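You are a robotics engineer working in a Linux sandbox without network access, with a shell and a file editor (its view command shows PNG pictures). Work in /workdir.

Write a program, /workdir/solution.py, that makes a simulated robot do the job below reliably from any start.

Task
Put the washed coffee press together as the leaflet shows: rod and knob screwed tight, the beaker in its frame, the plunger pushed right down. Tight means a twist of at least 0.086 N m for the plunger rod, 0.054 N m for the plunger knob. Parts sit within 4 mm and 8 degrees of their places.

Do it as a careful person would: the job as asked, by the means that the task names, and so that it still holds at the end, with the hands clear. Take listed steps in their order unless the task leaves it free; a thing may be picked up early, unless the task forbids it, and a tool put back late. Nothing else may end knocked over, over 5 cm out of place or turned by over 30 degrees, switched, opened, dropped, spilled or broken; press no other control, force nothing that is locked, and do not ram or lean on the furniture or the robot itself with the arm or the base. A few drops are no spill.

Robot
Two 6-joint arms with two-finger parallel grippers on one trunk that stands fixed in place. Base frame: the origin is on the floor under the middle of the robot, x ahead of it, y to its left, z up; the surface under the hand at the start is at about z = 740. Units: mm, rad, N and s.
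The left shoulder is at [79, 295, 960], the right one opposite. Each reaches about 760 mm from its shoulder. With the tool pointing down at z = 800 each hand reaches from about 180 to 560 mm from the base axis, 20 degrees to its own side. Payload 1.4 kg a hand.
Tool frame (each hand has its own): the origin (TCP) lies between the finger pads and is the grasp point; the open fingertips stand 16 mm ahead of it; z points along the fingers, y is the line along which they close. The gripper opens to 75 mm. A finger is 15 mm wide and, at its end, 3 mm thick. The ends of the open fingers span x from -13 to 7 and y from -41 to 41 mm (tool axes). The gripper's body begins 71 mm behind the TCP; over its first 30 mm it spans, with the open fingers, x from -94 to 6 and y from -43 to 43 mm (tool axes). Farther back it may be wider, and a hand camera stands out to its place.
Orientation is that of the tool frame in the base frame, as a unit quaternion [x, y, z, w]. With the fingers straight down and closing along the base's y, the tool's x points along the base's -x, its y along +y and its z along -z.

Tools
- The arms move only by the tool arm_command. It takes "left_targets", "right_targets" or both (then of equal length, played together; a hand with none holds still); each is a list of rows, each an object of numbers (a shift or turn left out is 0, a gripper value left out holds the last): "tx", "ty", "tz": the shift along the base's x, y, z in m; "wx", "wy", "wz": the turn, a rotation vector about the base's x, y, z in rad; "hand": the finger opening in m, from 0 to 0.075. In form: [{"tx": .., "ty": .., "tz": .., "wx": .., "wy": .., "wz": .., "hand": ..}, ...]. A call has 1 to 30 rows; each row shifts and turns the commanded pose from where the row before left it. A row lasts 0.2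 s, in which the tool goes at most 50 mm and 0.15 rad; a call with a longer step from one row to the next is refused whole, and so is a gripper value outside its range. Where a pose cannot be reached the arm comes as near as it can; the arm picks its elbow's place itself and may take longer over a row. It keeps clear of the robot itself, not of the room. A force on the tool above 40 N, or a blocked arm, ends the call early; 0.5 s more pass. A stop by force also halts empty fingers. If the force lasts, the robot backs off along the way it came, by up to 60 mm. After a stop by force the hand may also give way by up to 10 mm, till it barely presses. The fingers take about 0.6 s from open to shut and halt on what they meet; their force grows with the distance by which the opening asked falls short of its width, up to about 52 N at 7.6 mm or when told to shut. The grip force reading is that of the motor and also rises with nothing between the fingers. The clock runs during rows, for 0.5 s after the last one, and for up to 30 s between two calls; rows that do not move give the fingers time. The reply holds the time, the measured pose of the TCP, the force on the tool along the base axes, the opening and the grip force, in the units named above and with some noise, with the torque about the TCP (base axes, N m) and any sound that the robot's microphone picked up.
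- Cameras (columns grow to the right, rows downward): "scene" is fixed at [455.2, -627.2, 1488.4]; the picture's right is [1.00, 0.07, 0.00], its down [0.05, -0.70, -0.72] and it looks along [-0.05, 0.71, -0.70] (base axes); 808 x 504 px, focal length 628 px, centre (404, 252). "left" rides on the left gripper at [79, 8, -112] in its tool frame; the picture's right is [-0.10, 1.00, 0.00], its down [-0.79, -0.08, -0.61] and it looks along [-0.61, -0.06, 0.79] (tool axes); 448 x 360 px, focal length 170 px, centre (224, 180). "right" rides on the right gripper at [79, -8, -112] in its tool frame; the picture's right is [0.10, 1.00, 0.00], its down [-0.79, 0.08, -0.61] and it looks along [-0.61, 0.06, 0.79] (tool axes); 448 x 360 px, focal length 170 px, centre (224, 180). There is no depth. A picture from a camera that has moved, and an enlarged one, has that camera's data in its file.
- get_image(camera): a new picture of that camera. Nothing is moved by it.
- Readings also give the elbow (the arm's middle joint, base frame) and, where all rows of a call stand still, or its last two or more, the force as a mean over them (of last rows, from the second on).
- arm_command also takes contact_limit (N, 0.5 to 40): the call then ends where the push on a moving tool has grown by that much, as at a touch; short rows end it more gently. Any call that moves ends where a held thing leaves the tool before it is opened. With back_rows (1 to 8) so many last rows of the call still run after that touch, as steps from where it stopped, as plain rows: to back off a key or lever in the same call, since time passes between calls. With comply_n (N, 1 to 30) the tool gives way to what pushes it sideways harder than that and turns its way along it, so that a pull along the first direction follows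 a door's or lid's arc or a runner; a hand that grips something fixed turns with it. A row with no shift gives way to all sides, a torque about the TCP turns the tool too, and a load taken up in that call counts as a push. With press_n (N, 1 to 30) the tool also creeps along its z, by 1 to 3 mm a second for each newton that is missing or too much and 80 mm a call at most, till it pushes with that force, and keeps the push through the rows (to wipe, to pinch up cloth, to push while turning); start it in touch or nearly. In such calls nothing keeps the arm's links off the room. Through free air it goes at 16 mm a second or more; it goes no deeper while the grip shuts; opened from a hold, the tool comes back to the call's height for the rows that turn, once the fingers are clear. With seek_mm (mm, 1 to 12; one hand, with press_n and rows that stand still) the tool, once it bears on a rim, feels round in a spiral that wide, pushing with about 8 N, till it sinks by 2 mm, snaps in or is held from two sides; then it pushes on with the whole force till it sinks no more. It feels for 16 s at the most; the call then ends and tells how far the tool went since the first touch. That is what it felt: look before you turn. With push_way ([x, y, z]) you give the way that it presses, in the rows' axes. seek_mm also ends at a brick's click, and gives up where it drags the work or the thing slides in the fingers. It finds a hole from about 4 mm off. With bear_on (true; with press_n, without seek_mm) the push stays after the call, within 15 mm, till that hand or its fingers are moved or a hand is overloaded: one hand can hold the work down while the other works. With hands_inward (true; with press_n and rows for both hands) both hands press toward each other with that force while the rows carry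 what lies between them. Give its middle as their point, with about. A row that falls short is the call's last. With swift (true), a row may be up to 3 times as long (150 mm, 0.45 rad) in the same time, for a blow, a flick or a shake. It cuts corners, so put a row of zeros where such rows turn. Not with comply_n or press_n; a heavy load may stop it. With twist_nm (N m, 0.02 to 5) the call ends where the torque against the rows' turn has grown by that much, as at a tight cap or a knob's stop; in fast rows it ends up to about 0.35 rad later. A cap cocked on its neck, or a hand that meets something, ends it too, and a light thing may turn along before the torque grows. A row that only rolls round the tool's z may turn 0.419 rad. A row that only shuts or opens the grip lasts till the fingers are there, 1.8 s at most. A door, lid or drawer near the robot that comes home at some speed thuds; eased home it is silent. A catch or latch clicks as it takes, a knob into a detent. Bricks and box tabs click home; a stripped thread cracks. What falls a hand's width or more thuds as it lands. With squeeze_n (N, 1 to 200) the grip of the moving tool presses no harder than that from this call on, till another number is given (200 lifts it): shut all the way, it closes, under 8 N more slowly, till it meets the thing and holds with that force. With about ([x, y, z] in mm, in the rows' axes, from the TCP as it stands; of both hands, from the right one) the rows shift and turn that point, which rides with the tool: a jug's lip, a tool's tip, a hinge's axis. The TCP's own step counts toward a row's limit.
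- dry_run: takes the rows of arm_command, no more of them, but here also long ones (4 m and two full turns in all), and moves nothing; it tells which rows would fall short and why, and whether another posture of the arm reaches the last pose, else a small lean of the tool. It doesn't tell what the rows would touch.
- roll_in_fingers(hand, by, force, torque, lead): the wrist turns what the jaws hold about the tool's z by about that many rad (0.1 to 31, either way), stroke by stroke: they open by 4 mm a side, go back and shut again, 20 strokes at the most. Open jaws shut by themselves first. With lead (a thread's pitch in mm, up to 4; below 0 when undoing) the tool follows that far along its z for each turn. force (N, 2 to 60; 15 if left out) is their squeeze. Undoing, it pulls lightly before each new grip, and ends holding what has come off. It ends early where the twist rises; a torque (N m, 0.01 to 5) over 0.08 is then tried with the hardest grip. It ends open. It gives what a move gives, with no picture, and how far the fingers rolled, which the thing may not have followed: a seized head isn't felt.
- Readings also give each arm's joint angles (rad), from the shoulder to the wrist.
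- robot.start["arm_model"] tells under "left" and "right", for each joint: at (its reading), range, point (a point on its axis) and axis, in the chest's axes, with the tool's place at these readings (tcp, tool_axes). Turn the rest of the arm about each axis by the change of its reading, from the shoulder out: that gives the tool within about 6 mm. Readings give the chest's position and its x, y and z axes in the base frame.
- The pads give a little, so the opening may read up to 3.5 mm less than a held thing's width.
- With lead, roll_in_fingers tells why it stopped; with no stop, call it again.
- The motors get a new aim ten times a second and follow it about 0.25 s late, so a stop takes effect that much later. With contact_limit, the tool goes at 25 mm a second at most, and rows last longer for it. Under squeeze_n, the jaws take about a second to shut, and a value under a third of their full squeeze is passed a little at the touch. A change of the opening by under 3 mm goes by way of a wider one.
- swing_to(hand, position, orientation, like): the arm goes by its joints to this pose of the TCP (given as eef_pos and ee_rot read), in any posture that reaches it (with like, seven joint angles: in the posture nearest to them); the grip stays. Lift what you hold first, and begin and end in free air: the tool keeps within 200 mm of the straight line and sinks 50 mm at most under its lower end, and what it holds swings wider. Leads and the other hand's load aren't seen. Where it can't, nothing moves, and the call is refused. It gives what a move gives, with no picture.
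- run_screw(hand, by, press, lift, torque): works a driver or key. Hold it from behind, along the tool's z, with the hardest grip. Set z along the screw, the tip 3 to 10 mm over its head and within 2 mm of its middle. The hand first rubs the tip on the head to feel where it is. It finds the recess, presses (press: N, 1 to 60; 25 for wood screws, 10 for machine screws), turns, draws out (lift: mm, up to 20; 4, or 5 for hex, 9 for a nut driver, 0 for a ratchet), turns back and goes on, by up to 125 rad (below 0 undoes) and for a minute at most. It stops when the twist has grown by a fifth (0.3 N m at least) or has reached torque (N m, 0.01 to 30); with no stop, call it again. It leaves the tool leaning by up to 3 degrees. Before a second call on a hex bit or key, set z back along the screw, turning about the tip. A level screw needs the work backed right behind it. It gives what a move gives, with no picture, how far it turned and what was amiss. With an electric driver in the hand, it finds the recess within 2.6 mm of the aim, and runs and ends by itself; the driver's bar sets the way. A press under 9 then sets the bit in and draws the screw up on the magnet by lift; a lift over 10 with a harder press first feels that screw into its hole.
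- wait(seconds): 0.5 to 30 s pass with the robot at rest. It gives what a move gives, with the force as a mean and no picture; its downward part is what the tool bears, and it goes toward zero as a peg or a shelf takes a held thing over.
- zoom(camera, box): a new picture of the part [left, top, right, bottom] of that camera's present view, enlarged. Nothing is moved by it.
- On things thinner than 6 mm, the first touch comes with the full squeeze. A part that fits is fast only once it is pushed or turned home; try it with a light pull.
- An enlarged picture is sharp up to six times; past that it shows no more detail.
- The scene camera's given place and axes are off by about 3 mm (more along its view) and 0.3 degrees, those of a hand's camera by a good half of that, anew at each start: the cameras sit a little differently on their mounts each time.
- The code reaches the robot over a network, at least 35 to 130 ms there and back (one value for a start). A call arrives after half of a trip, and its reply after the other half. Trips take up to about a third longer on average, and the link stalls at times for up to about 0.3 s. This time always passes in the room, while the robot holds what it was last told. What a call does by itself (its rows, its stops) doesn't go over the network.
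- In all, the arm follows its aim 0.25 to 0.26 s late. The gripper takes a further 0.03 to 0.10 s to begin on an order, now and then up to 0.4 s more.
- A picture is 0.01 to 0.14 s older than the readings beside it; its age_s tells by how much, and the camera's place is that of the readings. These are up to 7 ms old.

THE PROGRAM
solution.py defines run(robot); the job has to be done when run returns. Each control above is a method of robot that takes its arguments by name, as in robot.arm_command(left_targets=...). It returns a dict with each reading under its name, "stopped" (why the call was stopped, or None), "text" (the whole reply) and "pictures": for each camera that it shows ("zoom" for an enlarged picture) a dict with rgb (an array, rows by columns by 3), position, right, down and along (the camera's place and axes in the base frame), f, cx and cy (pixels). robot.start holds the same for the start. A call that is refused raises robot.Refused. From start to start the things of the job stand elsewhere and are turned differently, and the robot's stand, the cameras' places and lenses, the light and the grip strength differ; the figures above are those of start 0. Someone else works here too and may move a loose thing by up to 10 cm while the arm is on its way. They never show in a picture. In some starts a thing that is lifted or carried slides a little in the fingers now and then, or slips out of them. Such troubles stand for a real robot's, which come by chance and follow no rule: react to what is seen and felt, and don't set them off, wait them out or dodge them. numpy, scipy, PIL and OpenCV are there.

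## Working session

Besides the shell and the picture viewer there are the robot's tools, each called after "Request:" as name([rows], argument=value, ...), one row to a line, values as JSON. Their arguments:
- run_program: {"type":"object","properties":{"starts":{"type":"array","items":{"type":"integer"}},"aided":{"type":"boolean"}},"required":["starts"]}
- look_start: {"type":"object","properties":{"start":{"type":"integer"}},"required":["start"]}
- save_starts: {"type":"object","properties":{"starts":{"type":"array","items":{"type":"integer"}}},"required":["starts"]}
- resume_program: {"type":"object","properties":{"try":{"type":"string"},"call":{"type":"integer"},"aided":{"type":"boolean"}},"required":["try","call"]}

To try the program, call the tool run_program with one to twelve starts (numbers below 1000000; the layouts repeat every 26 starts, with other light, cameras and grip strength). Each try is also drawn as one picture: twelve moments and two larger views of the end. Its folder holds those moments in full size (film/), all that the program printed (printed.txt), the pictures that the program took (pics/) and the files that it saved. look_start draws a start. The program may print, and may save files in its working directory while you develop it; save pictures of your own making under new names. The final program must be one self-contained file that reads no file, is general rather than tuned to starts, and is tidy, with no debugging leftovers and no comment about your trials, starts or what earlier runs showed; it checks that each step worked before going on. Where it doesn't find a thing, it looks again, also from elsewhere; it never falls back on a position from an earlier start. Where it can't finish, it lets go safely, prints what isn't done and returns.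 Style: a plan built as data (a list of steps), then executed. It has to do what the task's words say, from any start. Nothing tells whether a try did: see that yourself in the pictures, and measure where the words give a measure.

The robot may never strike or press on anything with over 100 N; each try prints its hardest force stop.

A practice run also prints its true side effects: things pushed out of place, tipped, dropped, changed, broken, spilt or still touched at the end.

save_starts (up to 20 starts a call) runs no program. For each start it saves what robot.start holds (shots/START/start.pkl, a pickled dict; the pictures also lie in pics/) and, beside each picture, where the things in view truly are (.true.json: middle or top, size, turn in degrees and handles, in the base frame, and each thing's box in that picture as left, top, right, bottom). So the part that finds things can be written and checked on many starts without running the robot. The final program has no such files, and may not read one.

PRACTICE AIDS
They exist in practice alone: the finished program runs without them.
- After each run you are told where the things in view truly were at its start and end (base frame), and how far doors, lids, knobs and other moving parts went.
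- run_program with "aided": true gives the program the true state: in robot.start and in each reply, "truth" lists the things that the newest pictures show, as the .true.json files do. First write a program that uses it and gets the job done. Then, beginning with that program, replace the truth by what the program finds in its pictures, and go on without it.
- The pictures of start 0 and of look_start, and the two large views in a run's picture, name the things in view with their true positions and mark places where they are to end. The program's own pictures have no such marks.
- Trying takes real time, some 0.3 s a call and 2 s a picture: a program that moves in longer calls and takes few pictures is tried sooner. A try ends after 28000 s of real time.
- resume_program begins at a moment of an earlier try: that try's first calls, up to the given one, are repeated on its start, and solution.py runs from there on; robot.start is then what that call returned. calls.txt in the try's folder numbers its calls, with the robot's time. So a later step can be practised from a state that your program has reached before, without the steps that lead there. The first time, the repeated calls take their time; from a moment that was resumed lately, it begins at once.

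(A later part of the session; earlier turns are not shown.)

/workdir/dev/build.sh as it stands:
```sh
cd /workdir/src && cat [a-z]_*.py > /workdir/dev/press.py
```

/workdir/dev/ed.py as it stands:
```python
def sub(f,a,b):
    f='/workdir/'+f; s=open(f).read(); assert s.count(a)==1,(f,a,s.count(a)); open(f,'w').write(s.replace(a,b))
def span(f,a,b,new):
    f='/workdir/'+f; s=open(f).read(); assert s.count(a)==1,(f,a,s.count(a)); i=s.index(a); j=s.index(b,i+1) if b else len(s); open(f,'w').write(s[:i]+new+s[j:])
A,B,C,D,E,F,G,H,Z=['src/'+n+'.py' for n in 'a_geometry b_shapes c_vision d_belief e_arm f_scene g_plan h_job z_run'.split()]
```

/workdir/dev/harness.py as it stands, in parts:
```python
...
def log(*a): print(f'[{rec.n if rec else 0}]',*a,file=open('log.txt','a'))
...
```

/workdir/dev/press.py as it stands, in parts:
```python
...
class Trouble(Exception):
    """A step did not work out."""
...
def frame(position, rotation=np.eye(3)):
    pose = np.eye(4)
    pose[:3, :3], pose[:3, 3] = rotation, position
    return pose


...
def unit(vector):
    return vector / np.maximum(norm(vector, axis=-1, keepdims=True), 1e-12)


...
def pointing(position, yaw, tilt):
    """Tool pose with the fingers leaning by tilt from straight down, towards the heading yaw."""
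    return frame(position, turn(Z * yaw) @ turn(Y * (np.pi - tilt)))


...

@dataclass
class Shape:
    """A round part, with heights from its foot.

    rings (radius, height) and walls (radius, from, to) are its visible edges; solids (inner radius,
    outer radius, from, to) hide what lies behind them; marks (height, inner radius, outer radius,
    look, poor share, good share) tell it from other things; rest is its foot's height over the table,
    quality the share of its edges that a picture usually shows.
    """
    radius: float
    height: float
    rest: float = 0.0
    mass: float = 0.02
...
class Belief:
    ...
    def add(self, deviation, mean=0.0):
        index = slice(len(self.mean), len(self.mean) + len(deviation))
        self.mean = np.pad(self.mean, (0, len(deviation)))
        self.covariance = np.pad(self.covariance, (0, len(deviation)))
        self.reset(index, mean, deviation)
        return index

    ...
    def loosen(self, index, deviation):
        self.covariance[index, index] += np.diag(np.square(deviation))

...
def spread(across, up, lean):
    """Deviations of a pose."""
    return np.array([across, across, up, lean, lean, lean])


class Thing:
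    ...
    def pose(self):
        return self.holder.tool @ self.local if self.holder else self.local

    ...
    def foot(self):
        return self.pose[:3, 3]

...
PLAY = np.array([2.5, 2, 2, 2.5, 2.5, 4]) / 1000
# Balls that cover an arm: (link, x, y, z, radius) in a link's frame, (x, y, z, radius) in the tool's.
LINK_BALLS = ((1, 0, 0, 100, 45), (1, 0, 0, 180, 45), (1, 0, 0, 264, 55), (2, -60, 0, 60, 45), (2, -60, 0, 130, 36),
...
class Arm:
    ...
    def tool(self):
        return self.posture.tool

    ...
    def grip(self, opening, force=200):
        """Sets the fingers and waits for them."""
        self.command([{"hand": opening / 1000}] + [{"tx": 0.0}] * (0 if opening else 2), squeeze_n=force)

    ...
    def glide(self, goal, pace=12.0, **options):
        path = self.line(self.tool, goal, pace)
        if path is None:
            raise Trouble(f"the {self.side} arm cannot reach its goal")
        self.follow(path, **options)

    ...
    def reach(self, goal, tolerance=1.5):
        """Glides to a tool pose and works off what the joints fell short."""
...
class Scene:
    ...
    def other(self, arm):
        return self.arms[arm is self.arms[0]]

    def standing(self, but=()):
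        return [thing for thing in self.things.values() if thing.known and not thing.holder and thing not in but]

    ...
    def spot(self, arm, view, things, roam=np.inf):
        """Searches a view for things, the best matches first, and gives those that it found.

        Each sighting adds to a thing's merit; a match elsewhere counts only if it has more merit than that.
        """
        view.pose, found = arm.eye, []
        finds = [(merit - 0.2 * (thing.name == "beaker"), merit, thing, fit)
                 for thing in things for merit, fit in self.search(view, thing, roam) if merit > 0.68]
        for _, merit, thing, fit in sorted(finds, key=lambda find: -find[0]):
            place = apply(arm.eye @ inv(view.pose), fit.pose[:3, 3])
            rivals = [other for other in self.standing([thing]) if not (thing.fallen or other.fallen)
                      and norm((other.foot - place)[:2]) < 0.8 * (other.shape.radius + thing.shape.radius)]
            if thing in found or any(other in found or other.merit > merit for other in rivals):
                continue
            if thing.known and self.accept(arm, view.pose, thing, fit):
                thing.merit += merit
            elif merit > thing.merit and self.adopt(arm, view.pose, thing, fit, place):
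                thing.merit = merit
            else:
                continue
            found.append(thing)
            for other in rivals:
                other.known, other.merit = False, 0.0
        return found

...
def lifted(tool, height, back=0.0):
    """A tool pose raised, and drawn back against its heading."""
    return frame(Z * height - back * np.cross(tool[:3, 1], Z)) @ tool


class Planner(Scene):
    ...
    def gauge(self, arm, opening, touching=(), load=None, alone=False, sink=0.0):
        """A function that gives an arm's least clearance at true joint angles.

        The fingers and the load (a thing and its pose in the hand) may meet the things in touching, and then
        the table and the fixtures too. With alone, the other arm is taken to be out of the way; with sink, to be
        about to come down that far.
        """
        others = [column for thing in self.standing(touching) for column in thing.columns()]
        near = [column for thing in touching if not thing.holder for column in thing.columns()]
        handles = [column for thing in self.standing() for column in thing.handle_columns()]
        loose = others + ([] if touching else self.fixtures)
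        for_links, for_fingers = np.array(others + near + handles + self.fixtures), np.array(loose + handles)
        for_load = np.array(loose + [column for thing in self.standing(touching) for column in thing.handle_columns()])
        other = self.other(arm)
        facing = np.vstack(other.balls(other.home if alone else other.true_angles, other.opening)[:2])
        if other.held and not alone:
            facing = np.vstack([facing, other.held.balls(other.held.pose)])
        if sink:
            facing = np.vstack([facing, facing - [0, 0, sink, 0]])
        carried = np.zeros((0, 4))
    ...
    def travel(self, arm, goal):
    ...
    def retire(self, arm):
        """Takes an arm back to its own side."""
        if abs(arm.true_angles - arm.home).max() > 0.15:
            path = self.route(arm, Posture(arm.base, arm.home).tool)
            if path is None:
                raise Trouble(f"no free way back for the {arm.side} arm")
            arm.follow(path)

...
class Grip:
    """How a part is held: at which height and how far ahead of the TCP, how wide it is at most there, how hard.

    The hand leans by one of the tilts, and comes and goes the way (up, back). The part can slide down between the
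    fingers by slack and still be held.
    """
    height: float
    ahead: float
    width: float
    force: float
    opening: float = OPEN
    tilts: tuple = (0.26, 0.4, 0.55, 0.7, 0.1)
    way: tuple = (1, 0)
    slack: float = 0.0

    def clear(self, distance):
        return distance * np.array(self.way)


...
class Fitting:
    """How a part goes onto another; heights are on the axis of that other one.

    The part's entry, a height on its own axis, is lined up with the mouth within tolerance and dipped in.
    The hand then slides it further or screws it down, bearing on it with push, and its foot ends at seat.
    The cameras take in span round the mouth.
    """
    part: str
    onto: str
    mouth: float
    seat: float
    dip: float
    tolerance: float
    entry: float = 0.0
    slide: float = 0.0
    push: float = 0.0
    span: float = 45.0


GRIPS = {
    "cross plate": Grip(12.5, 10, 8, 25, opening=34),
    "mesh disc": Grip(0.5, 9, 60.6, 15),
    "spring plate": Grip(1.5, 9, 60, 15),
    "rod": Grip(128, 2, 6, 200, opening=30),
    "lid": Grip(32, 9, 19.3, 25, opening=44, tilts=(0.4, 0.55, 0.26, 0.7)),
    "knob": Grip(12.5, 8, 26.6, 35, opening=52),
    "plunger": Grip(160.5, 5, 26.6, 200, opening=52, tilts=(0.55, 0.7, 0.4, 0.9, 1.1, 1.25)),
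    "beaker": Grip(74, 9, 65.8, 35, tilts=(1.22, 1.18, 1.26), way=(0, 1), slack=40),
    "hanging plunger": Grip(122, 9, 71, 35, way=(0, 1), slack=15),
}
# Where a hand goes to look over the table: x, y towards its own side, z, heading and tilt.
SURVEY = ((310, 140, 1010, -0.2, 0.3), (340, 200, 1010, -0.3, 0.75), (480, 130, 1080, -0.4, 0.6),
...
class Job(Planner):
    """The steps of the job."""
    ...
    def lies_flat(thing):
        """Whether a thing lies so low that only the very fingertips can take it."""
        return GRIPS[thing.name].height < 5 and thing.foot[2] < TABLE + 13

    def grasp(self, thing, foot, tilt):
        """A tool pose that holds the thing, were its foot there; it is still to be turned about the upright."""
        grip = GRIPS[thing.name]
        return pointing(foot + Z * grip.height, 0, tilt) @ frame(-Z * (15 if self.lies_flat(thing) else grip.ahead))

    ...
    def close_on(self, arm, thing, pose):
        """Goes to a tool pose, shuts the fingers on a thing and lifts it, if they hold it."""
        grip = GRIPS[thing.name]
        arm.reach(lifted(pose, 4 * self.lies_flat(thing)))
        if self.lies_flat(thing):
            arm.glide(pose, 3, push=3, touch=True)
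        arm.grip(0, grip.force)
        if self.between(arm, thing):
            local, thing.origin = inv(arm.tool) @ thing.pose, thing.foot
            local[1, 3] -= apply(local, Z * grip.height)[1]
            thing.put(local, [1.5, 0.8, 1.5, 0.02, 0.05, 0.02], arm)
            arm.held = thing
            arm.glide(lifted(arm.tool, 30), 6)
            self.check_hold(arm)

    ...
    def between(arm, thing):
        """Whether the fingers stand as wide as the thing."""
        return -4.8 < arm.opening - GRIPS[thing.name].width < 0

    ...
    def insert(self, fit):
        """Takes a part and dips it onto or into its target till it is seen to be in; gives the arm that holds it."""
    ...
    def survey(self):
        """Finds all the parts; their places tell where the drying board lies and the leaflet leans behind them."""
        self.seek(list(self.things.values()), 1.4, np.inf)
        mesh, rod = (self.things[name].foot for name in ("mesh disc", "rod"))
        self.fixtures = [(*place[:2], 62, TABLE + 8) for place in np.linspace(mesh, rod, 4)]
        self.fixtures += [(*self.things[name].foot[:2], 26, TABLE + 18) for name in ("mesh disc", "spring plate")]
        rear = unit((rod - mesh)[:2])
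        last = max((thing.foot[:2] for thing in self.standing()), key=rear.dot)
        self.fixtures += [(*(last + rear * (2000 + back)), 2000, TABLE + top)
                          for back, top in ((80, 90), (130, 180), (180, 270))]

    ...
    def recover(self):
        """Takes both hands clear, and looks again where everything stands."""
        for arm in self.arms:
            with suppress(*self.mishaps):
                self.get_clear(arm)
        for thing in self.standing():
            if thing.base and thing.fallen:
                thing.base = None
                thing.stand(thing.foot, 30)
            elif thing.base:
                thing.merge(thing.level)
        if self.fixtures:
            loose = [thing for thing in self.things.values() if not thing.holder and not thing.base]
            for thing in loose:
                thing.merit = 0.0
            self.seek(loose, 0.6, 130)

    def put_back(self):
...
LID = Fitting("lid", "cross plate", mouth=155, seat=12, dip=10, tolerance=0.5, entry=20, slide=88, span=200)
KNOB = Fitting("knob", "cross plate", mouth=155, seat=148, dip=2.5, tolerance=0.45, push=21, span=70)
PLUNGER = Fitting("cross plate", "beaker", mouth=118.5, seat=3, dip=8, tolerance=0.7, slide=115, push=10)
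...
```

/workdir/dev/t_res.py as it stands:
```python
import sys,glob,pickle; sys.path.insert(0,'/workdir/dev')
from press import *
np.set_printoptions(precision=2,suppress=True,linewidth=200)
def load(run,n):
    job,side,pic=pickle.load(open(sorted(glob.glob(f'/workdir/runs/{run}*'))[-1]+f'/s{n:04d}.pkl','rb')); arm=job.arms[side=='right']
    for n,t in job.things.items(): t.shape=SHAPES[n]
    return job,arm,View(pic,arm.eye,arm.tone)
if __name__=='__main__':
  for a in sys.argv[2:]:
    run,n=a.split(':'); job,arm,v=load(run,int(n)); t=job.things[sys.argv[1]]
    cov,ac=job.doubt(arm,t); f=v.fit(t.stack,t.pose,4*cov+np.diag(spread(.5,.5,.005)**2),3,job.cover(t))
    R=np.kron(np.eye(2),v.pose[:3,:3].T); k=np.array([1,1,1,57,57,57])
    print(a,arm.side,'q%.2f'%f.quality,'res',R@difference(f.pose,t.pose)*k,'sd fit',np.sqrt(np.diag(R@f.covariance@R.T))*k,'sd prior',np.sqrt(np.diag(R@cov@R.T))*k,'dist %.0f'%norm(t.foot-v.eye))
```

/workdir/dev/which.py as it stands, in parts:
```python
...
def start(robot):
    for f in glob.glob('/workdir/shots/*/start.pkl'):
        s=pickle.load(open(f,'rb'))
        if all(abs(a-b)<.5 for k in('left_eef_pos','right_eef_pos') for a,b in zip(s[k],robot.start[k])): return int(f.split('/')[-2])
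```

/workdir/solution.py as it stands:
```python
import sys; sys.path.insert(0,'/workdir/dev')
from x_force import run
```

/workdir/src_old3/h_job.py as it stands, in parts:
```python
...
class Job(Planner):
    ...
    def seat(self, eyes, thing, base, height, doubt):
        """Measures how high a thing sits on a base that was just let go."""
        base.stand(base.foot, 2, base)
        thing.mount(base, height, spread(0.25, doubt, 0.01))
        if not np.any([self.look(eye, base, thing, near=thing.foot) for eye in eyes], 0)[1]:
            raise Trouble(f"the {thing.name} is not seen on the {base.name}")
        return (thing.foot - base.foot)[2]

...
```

```bash
cd /workdir; cp -r src src_old10; cd dev; python3 - <<'E'
from ed import *
span(H,'@dataclass\nclass Grip:','    opening: float','''@dataclass
class Grip:
    """How a part is held: at which height and how far ahead of the TCP, how wide it is at most there, how hard.

    The hand leans by one of the tilts, and comes and goes the way (up, back). The part can slide down between the
    fingers by slack and still be held.
    """
    height: float
    ahead: float
    width: float
    force: float = 48.0
''')
span(H,'GRIPS = {','# Where a hand goes','''GRIPS = {
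    "cross plate": Grip(12.5, 10, 8, opening=34),
    "mesh disc": Grip(0.5, 9, 60.4),
    "spring plate": Grip(1.5, 9, 59.4),
    "rod": Grip(128, 2, 6, 200, opening=30),
    "lid": Grip(32, 9, 19.3, opening=44, tilts=(0.4, 0.55, 0.26, 0.7)),
    "knob": Grip(12.5, 8, 26.6, opening=52),
    "plunger": Grip(160.5, 5, 26.6, 200, opening=52, tilts=(0.55, 0.7, 0.4, 0.9, 1.1, 1.25)),
    "beaker": Grip(74, 9, 65.8, tilts=(1.22, 1.18, 1.26), way=(0, 1), slack=40),
    "hanging plunger": Grip(122, 9, 71, way=(0, 1), slack=15),
}
''')
sub(H,'''    The hand then slides it further or screws it down, bearing on it with push, and its foot ends at seat.
    The cameras take in span round the mouth.''','''    The hand then slides it further or screws it down, bearing on it with push, and its foot ends at seat.
    The fingers' squeeze limits the twist on a thread. The cameras take in span round the mouth.''')
sub(H,'''    push: float = 0.0
    span''','''    push: float = 0.0
    squeeze: float = 200.0
    span''')
sub(H,'''            arm.grip(0, grip.force)
            if not self.between(arm, thing):
                raise Trouble(f"the fingers missed''','''            arm.grip(0, fit.squeeze)
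            if not self.between(arm, thing):
                raise Trouble(f"the fingers missed''')
sub(Z,'push=21, span=70','push=21, squeeze=35, span=70')
# flat grasp
sub(H,'''        return pointing(foot + Z * grip.height, 0, tilt) @ frame(-Z * (15 if self.lies_flat(thing) else grip.ahead))''','''        if self.lies_flat(thing):
            return pointing(foot, 0, tilt) @ frame(-FINGERTIP)
        return pointing(foot + Z * grip.height, 0, tilt) @ frame(-Z * grip.ahead)''')
sub(H,'''        arm.reach(lifted(pose, 4 * self.lies_flat(thing)))
        if self.lies_flat(thing):
            arm.glide(pose, 3, push=3, touch=True)
''','''        arm.reach(lifted(pose, 7 * self.lies_flat(thing)))
        if self.lies_flat(thing):
            arm.glide(lifted(pose, -3), 3, push=6, touch=True)
            if arm.tool[2, 3] > pose[2, 3] + 5:
                return
''')
sub(E,'''# Balls that cover an arm''','''# The corner of the fingers' ends that is lowest in a leaning hand, in the tool's frame.
FINGERTIP = np.array([5, 0, 16])
# Balls that cover an arm''')
sub(H,'''            for thing in loose:
                thing.merit = 0.0
''','''            for thing in loose:
                thing.merit = 0.0
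                self.belief.loosen(thing.index, spread(5, 0, 0))
''')
sub(F,'''            rivals = [other for other in self.standing([thing]) if not (thing.fallen or other.fallen)
                      and norm((other.foot - place)[:2]) < 0.8 * (other.shape.radius + thing.shape.radius)]
''','''            rivals = [other for other in self.standing([thing]) if norm((other.foot - place)[:2])
                      < (0.25 if thing.fallen or other.fallen else 0.8) * (other.shape.radius + thing.shape.radius)]
''')
sub(F,'''            for other in rivals:
                other.known''','''            for other in () if thing.fallen else rivals:
                other.known''')
E
grep -n "fallen\|rest" ../src/*.py | grep -v "arm.rest\|self.rest()" | cut -c1-170; cat t_grip3.py | head -40
```

```text
../src/b_shapes.py:9:    look, poor share, good share) tell it from other things; rest is its foot's height over the table,
../src/b_shapes.py:14:    rest: float = 0.0
../src/b_shapes.py:32:        30, 1, rest=18, mass=0.01, quality=0.8, rings=((30.1, 0.8), (4.25, 0.8)), solids=((4.25, 30, -2.4, 0.8),),
../src/b_shapes.py:36:        29.5, 4, rest=18, quality=0.6, rings=((9, 3.8), (4.25, 3.8), (28.8, 2.5)), holes=(8, 18, 4.3, 2.3),
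../src/b_shapes.py:41:        8, 148, rest=8, mass=0.04, quality=0.48, rings=((8, 0), (8, 16), (3, 139), (2, 148)),
../src/b_shapes.py:74:    nearest = np.clip(-(points * ray)[:, :2].sum(1) / np.maximum((ray[:, :2] ** 2).sum(1), 1e-9), first, last)
../src/b_shapes.py:75:    radii = norm(points[:, :2] + np.array([first, last, nearest])[..., None] * ray[:, :2], axis=-1)
../src/c_vision.py:158:        """For each outline point: its normal in the picture, the distance to the nearest edge, and a weight."""
../src/d_belief.py:44:        rest = np.eye(len(prior)) - gain @ jacobian
../src/d_belief.py:45:        self.covariance = rest @ self.covariance @ rest.T + gain @ noise @ gain.T
../src/d_belief.py:61:        self.rest, self.fallen, self.handle = self.shape.rest, False, None
../src/d_belief.py:105:        up, lean = (3 + self.rest, 0.08) if self.fallen else (0.2, 0.003)
../src/d_belief.py:106:        self.put(frame([*place[:2], TABLE + self.rest]), spread(deviation, up, lean), like=like)
../src/e_arm.py:158:    def rest(self, push=0.0):
../src/e_arm.py:173:        """Goes through true joint angles and comes to rest at the last.
../src/f_scene.py:102:        hidden, prior = self.cover(thing), np.diag(spread(20, 20, 0.12 if thing.fallen else 0.03) ** 2)
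../src/f_scene.py:104:        for likeness, place in view.candidates(shape, TABLE + thing.rest + rise, low, high, 3):
../src/f_scene.py:123:                      < (0.25 if thing.fallen or other.fallen else 0.8) * (other.shape.radius + thing.shape.radius)]
../src/f_scene.py:133:            for other in () if thing.fallen else rivals:
../src/h_job.py:204:        arm.held.rest, arm.held.fallen, arm.held = 0.0, False, None
../src/h_job.py:423:        if thing.holder or distance > reach and (thing.fallen or norm(place - thing.foot) > 1):
../src/h_job.py:538:        arm.held, self.plunger_in, beaker.parts, beaker.fallen = plunger, False, {"beaker": 0.0}, True
../src/h_job.py:546:            arm.held, thing.rest, thing.fallen = None, thing.shape.rest / 3, True
../src/h_job.py:562:            if thing.base and thing.fallen:
import sys,re,os; sys.path.insert(0,'/workdir/dev')
from t_res import *
print('run: slide down (mm) / turn about y (deg) for mesh spring rod lid knob plunger beaker')
for d in sorted(glob.glob('/workdir/runs/0[34]*'),key=lambda d:int(d.split('start')[1])):
    if not os.path.exists(d+'/log.txt') or int(d.split('/')[-1][:3])<int(sys.argv[1]): continue
    L=open(d+'/log.txt').read().split('\n'); out=[]; tilt=None; todo=False
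    for l in L:
        if '] grasp ' in l: tilt=float(l.split('tilt ')[1].split()[0]); todo=True
        if todo and 'aligned' in l:
            n=int(l[1:l.index(']')]); todo=False
            try: job,arm,v=load(os.path.basename(d),n)
            except Exception as e: continue
            a=[a for a in job.arms if a.held][0]; t=a.held; g=GRIPS[t.name]
            c=apply(t.local,Z*g.height)-Z*g.ahead
            out.append(f'{t.name[:2]} {-c@t.local[:3,2]:4.1f}/{np.degrees(np.arccos(-t.local[2,2])-tilt):+2.0f}')
    print(os.path.basename(d).replace('_start','_'),' '.join(out))
```

```bash
cd /workdir; cat src/c_vision.py
```

```text
# ---------------------------------------------------------------- reading pictures

Fit = namedtuple("Fit", "pose covariance quality points weights")


def warmth(rgb):
    """Red over blue: high on wood, low on steel, and the same in shadow."""
    smooth = cv2.GaussianBlur(rgb.astype(np.float32), (0, 0), 0.8) + 8
    return np.log(smooth[..., 0] / smooth[..., 2])


def wood_tone(rgb):
    """Warmth and brightness of the table's wood in a camera's picture."""
    values = warmth(rgb)
    wood = (values > 0.3) & (values < 0.9)
    if wood.mean() < 0.01:
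        return 0.55, 120.0
    tone = np.percentile(values[wood], 70)
    return tone, np.median(rgb.mean(2)[wood & (abs(values - tone) < 0.06)])


def grain(image):
    """The cosine and sine of twice the direction across the edges at each pixel; small where there is no edge."""
    dx, dy = cv2.Sobel(image, -1, 1, 0) / 8, cv2.Sobel(image, -1, 0, 1) / 8
    xx, yy, xy = (cv2.GaussianBlur(p.sum(2), (0, 0), 0.8) for p in (dx * dx, dy * dy, dx * dy))
    return np.array([xx - yy, 2 * xy]) / (xx + yy + 0.035 ** 2)


class View:
    """A picture, and the pose from which it is believed to be taken."""

    def __init__(self, picture, pose, tone):
        wood, light = tone
        self.pose, self.focal = pose, picture["f"]
        self.centre = np.array([picture["cx"], picture["cy"]]) - 0.5
        self.rgb = picture["rgb"]
        smooth = cv2.GaussianBlur(self.rgb.astype(np.float32), (0, 0), 0.6)
        bright, self.cool = smooth.mean(2) / light, wood - warmth(self.rgb)
        self.grey = np.clip((self.cool - 0.08) / 0.3, 0, 1)
        self.dark = np.clip((0.62 - bright) / 0.2, 0, 1)
        self.colour = np.dstack([bright, 2 * (smooth[..., 0] - np.exp(wood - 0.5) * smooth[..., 2]) / light])
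        self.rough = np.dstack([0.3 * np.minimum(bright, 1.2), np.clip(self.cool / 0.5, 0, 1)])
        self.inside = np.ones(bright.shape)

    @property
    def eye(self):
        return self.pose[:3, 3]

    def project(self, points):
        local = (np.asarray(points, float) - self.eye) @ self.pose[:3, :3]
        return self.centre + self.focal * local[..., :2] / np.maximum(local[..., 2:], 1)

    @staticmethod
    def sample(image, pixels):
        pixels = pixels.astype(np.float32)
        return cv2.remap(image.astype(np.float32), pixels[..., 0], pixels[..., 1], cv2.INTER_LINEAR)

    def likeness(self, shape, foot, xs, ys):
        """How well an upright shape's marks match, for each place on a grid."""
        step, result = xs[1] - xs[0], 1.0
        marks = [mark for mark in shape.marks if mark[3] != "wood" or foot < TABLE + 60]
        for height, inner, outer, look, poor, good in marks:
            pixels = self.project(np.stack(np.broadcast_arrays(xs[None], ys[:, None], foot + height), -1))
            inside = self.sample(self.inside, pixels)
            span = np.arange(-int(outer / step) - 2, int(outer / step) + 3) * step
            radius, angle = np.hypot(span, span[:, None]), np.arctan2(span[:, None], span)
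            ring = np.clip(1 + np.minimum(radius - inner, outer - radius) / step, 0, 1)

            def mean(image, weight=1.0):
                kernel = (ring * weight / ring.sum()).astype(np.float32)
                return cv2.filter2D(image, -1, kernel, borderType=cv2.BORDER_CONSTANT)

            if look == "rim":
                cosine, sine = grain(self.sample(self.colour, pixels)) * cv2.erode(inside, np.ones((5, 5)))
                share = mean(cosine, np.cos(2 * angle)) + mean(sine, np.sin(2 * angle))
            else:
                mask = self.sample(self.grey if look in ("grey", "wood") else self.dark, pixels)
                share = mean((1 - mask if look in ("wood", "lit") else mask) * inside)
            share = (share / np.maximum(mean(inside), 0.75) - poor) / (good - poor)
            result = result * np.clip(np.minimum(share, 0.9 + 0.1 * share), 0, None)
        return result ** (1 / len(marks))

    def candidates(self, shape, foot, low, high, count):
        """The best places, with their likeness, for an upright shape within a rectangle."""
        step, pad = 1.5, 34
        xs, ys = (np.arange(a - pad * step, b + pad * step, step) for a, b in zip(low, high))
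        score = cv2.GaussianBlur(self.likeness(shape, foot, xs, ys).astype(np.float32), (0, 0), 0.7)
        score, xs, ys = score[pad:-pad, pad:-pad], xs[pad:-pad], ys[pad:-pad]
        for _ in range(count):
            row, column = np.unravel_index(score.argmax(), score.shape)
            if score[row, column] < 0.45:
                return
            yield float(score[row, column]), np.array([xs[column], ys[row], foot])
            score[np.hypot(xs - xs[column], ys[:, None] - ys[row]) < 20] = 0

    def outline(self, stack, pose, hidden):
        """Points and directions, in its own frame, along the edges that a stack of shapes turns to the eye."""
        eye, points, tangents, solids = apply(inv(pose), self.eye), [], [], []

        def circle(centre, radius, u=X, v=Y):
            angle = np.linspace(0, 2 * np.pi, int(14 + 2.4 * radius), endpoint=False)[:, None]
            points.append(centre + radius * (np.cos(angle) * u + np.sin(angle) * v))
            tangents.append(np.cos(angle) * v - np.sin(angle) * u)

        for shape, foot in stack:
            solids += [(a, b, foot + low, foot + high) for a, b, low, high in shape.solids]
            for radius, height in shape.rings:
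                circle(Z * (foot + height), radius)
            for (radius, low, high), side in product(shape.walls, (1, -1)):
                angle = np.arctan2(eye[1], eye[0]) + side * np.arccos(min(1, radius / np.hypot(*eye[:2])))
                heights = foot + np.linspace(low, high, int(4 + (high - low) / 2.5))[:, None]
                points.append([radius * np.cos(angle), radius * np.sin(angle), 0] + heights * Z)
                tangents.append(0 * heights + Z)
            if shape.ball:
                radius, centre = shape.ball[0], Z * (foot + shape.ball[1])
                ray = eye - centre
                sine, across = radius / norm(ray), unit(np.cross(ray, [0.01, 0, 1]))
                for u in (across, np.cross(unit(ray), across)):
                    circle(centre + ray * sine ** 2, radius * np.sqrt(1 - sine ** 2), u, np.cross(unit(ray), u))
            if shape.holes:
                count, pitch, radius, height = shape.holes
                angles = np.linspace(0, 2 * np.pi, 96, endpoint=False)
                tracks = apply(pose, [np.c_[out * np.cos(angles), out * np.sin(angles), 0 * angles + foot + height]
                                      for out in pitch + radius * np.array([0, -1.4, 1.3])])
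                middle, inner, outer = self.sample(self.colour, self.project(tracks))
                odd = np.minimum(norm(middle - inner, axis=1), norm(middle - outer, axis=1))
                phase = np.angle(np.exp(1j * count * angles) @ (odd * ~hidden(tracks[0], self.eye)))
                for angle in (phase + 2 * np.pi * np.arange(count)) / count:
                    circle(np.array([pitch * np.cos(angle), pitch * np.sin(angle), foot + height]), radius)
        points, tangents = np.vstack(points), np.vstack(tangents)
        free = ~hidden_by_solids(solids, points, eye, -0.1)
        return points[free], tangents[free]

    def shifts(self, stack, pose, deviation, hidden, count):
        """The shifts across the view, of about that deviation, that best lay a stack's outline on edges."""
        points, tangents = self.outline(stack, pose, hidden)
        points, tangents = apply(pose, points), tangents @ pose[:3, :3].T
        seen = ~hidden(points, self.eye)
        if seen.sum() < 12:
            return
        points, tangents = points[seen], tangents[seen]
        step = np.median((points - self.eye) @ self.pose[:3, 2]) / self.focal
        scale = min(1, 1.3 * step)
        image = grain(cv2.resize(self.colour, None, fx=scale, fy=scale, interpolation=cv2.INTER_AREA))
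        along = unit(self.project(points + 0.1 * tangents) - self.project(points)) @ [1j, 1]
        reach = int(np.clip(3 * deviation, 4, 30) * scale / step)
        grid = np.mgrid[-reach:reach + 1, -reach:reach + 1].reshape(2, -1).T
        pixels = (self.project(points) + 0.5) * scale - 0.5 + grid[:, None]
        score = self.sample(image[0], pixels) @ (along ** 2).real - self.sample(image[1], pixels) @ (along ** 2).imag
        grid = grid * step / scale
        score = score / len(points) - 0.01 * (norm(grid, axis=1) / deviation) ** 2
        for _ in range(count):
            best = grid[score.argmax()]
            yield self.pose[:3, :2] @ best
            score[norm(grid - best, axis=1) < 2.5] = -np.inf

    def edges(self, points, tangents, reach, image):
        """For each outline point: its normal in the picture, the distance to the nearest edge, and a weight."""
        pixels = self.project(points)
        along = unit(self.project(points + 0.1 * tangents) - pixels)
        normal = along[:, ::-1] * [1, -1]
        step = max(0.5, reach / 4)
        offsets = np.arange(-12, 13) * step
        line = pixels[:, None] + offsets[:, None] * normal[:, None]
        profile = sum(self.sample(image, line + k * along[:, None]) for k in (-1.2, 0, 1.2)) / 3
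        slope = norm(profile[:, 2:] - profile[:, :-2], axis=2)
        usual = max(0.04, 0.4 * np.percentile(slope.max(1), 70))
        before, here, after = slope[:, :-2], slope[:, 1:-1], slope[:, 2:]
        distance = offsets[2:-2] + step / 2 * (before - after) / np.minimum(before - 2 * here + after, -1e-9)
        peak = (here > before) & (here >= after)
        weight = peak * here ** 2 / (here ** 2 + usual ** 2) * np.exp(-0.5 * np.minimum(abs(distance) / reach, 9) ** 2)
        best = np.arange(len(points)), weight.argmax(1)
        return normal, np.where(peak[best], distance[best], 0), weight[best]

    def fit(self, stack, start, spread, reach, hidden):
        """Moves a stack's pose, within the covariance spread, till its outline lies on the picture's edges.

        Edges are sought reach mm from the outline at first; hidden tells which points other things cover.
        """
        pose, prior = start, inv(spread)
        for index, span in enumerate(np.r_[reach, np.geomspace(reach, 0.2, int(4 + 2.5 * np.log(reach / 0.2))), 0.2]):
            if index % 3 == 0:
                local, directions = self.outline(stack, pose, hidden)
                pixels = self.project(apply(pose, local))
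                seen = ((pixels > 4) & (pixels < np.array(self.inside.shape[::-1]) - 5)).all(1)
                total = (len(local) + seen.sum()) / 2
                seen &= ~hidden(apply(pose, local), self.eye)
                local, directions = local[seen], directions[seen]
                if len(local) < max(12, 0.15 * total):
                    return None
            points = apply(pose, local)
            ahead = (points - self.eye) @ self.pose[:3, :3]
            width = max(0.7, span * self.focal / max(np.median(ahead[:, 2]), 1))
            normal, error, weight = self.edges(points, directions @ pose[:3, :3].T, width,
                                               self.rough if span > 1.5 else self.colour)
            gradient = np.c_[normal, -(normal * ahead[:, :2]).sum(1) / ahead[:, 2]] * self.focal / ahead[:, 2:]
            gradient = gradient @ self.pose[:3, :3].T
            jacobian = np.c_[gradient, np.cross(points - pose[:3, 3], gradient)] / width
            information = jacobian.T @ (jacobian * weight[:, None])
            pull = jacobian.T @ (weight * error / width)
            last, pose = pose, moved(pose, np.linalg.solve(information + prior, pull - prior @ difference(pose, start)))
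        covariance = inv(information / 4 + np.diag(1 / np.square([40, 40, 40, .5, .5, .5])))
        quality = weight.sum() / max(len(weight), 0.35 * total)
        return Fit(moved(last, covariance @ pull / 4), covariance, quality, points, weight)
```

```bash
cd /workdir/dev; python3 - <<'E'
from ed import *
sub(G,'''        The fingers and the load (a thing and its pose in the hand) may meet the things in touching, and then
        the table and the fixtures too. With alone, the other arm is taken to be out of the way; with sink, to be
        about to come down that far.
''','''        The fingers and the load (a thing and its pose in the hand) may meet the things in touching, and then
        the table and the fixtures too, but for those that rise beside a fallen thing. With alone, the other arm is
        taken to be out of the way; with sink, to be about to come down that far.
''')
sub(G,'''        loose = others + ([] if touching else self.fixtures)
''','''        floor = min((thing.foot[2] + 4 for thing in touching if thing.fallen and not thing.holder), default=np.inf)
        beside = [(x, y, radius - 14, top) for x, y, radius, top in self.fixtures if top > floor]
        loose = others + (beside if touching else self.fixtures)
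''')
sub(H,'np.linspace(mesh, rod, 4)','np.linspace(mesh, rod, 7)')
E
sh build.sh; awk 'length>120' press.py | head
cat > x_drop.py <<'E'
import sys; sys.path.insert(0,'/workdir/dev')
import harness as H, hooks
from harness import log
from press import *
done=set(); _carry=Job.carry
def carry(s,arm,goal,*a,**k):
    t=arm.held
    if t.name in('mesh disc','spring plate') and t.name not in done:
        done.add(t.name); rng=np.random.default_rng(int(s.robot.start['left_eef_pos'][0]*100)+len(done))
        way=unit((goal-t.foot)*[1,1,0]); share=rng.uniform(25,max(30,norm((goal-t.foot)[:2])-20))
        s.retire(s.other(arm))
        with suppress(Trouble): s.travel(arm,frame(way*share+Z*rng.uniform(0,30))@arm.tool)
        log('INJECT drop',t.name,t.foot); arm.grip(75); arm.grip(0,48)
        raise Trouble('injected drop')
    return _carry(s,arm,goal,*a,**k)
Job.carry=carry
def run(robot): H.run(robot,stop=4)
E
cp x_drop.py ../solution.py; timeout 500 python3 sim.py '[0]' | tail -5
```

```text
9/0 20s cr:r0.26 [436, 343] me:l0.26 sp:l0.55 ro:l0.55 sw3.0 li:r0.55 kn:r0.26 sw3.0 [422, 342] pl:r0.55 be:l1.22
10/0 14s cr:l0.26 [458, 463] me:l0.26 sp:l0.40 ro:l0.70 sw3.0 li:r0.55 kn:r0.40 sw3.0 [443, 457] pl:r0.70 be:r1.22
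11/0 16s cr:r0.26 [389, 452] me:l0.26 sp:l0.40 ro:l0.26 sw3.0 li:r0.55 kn:r0.26 sw3.0 [374, 448] pl:r0.55 be:l1.18
12/0 13s cr:l0.26 [439, 423] me:l0.26 sp:l0.40 ro:l0.55 sw3.0 li:l0.55 kn:r0.26 sw3.0 [422, 421] pl:r1.10 be:r1.18
13 of 13
```

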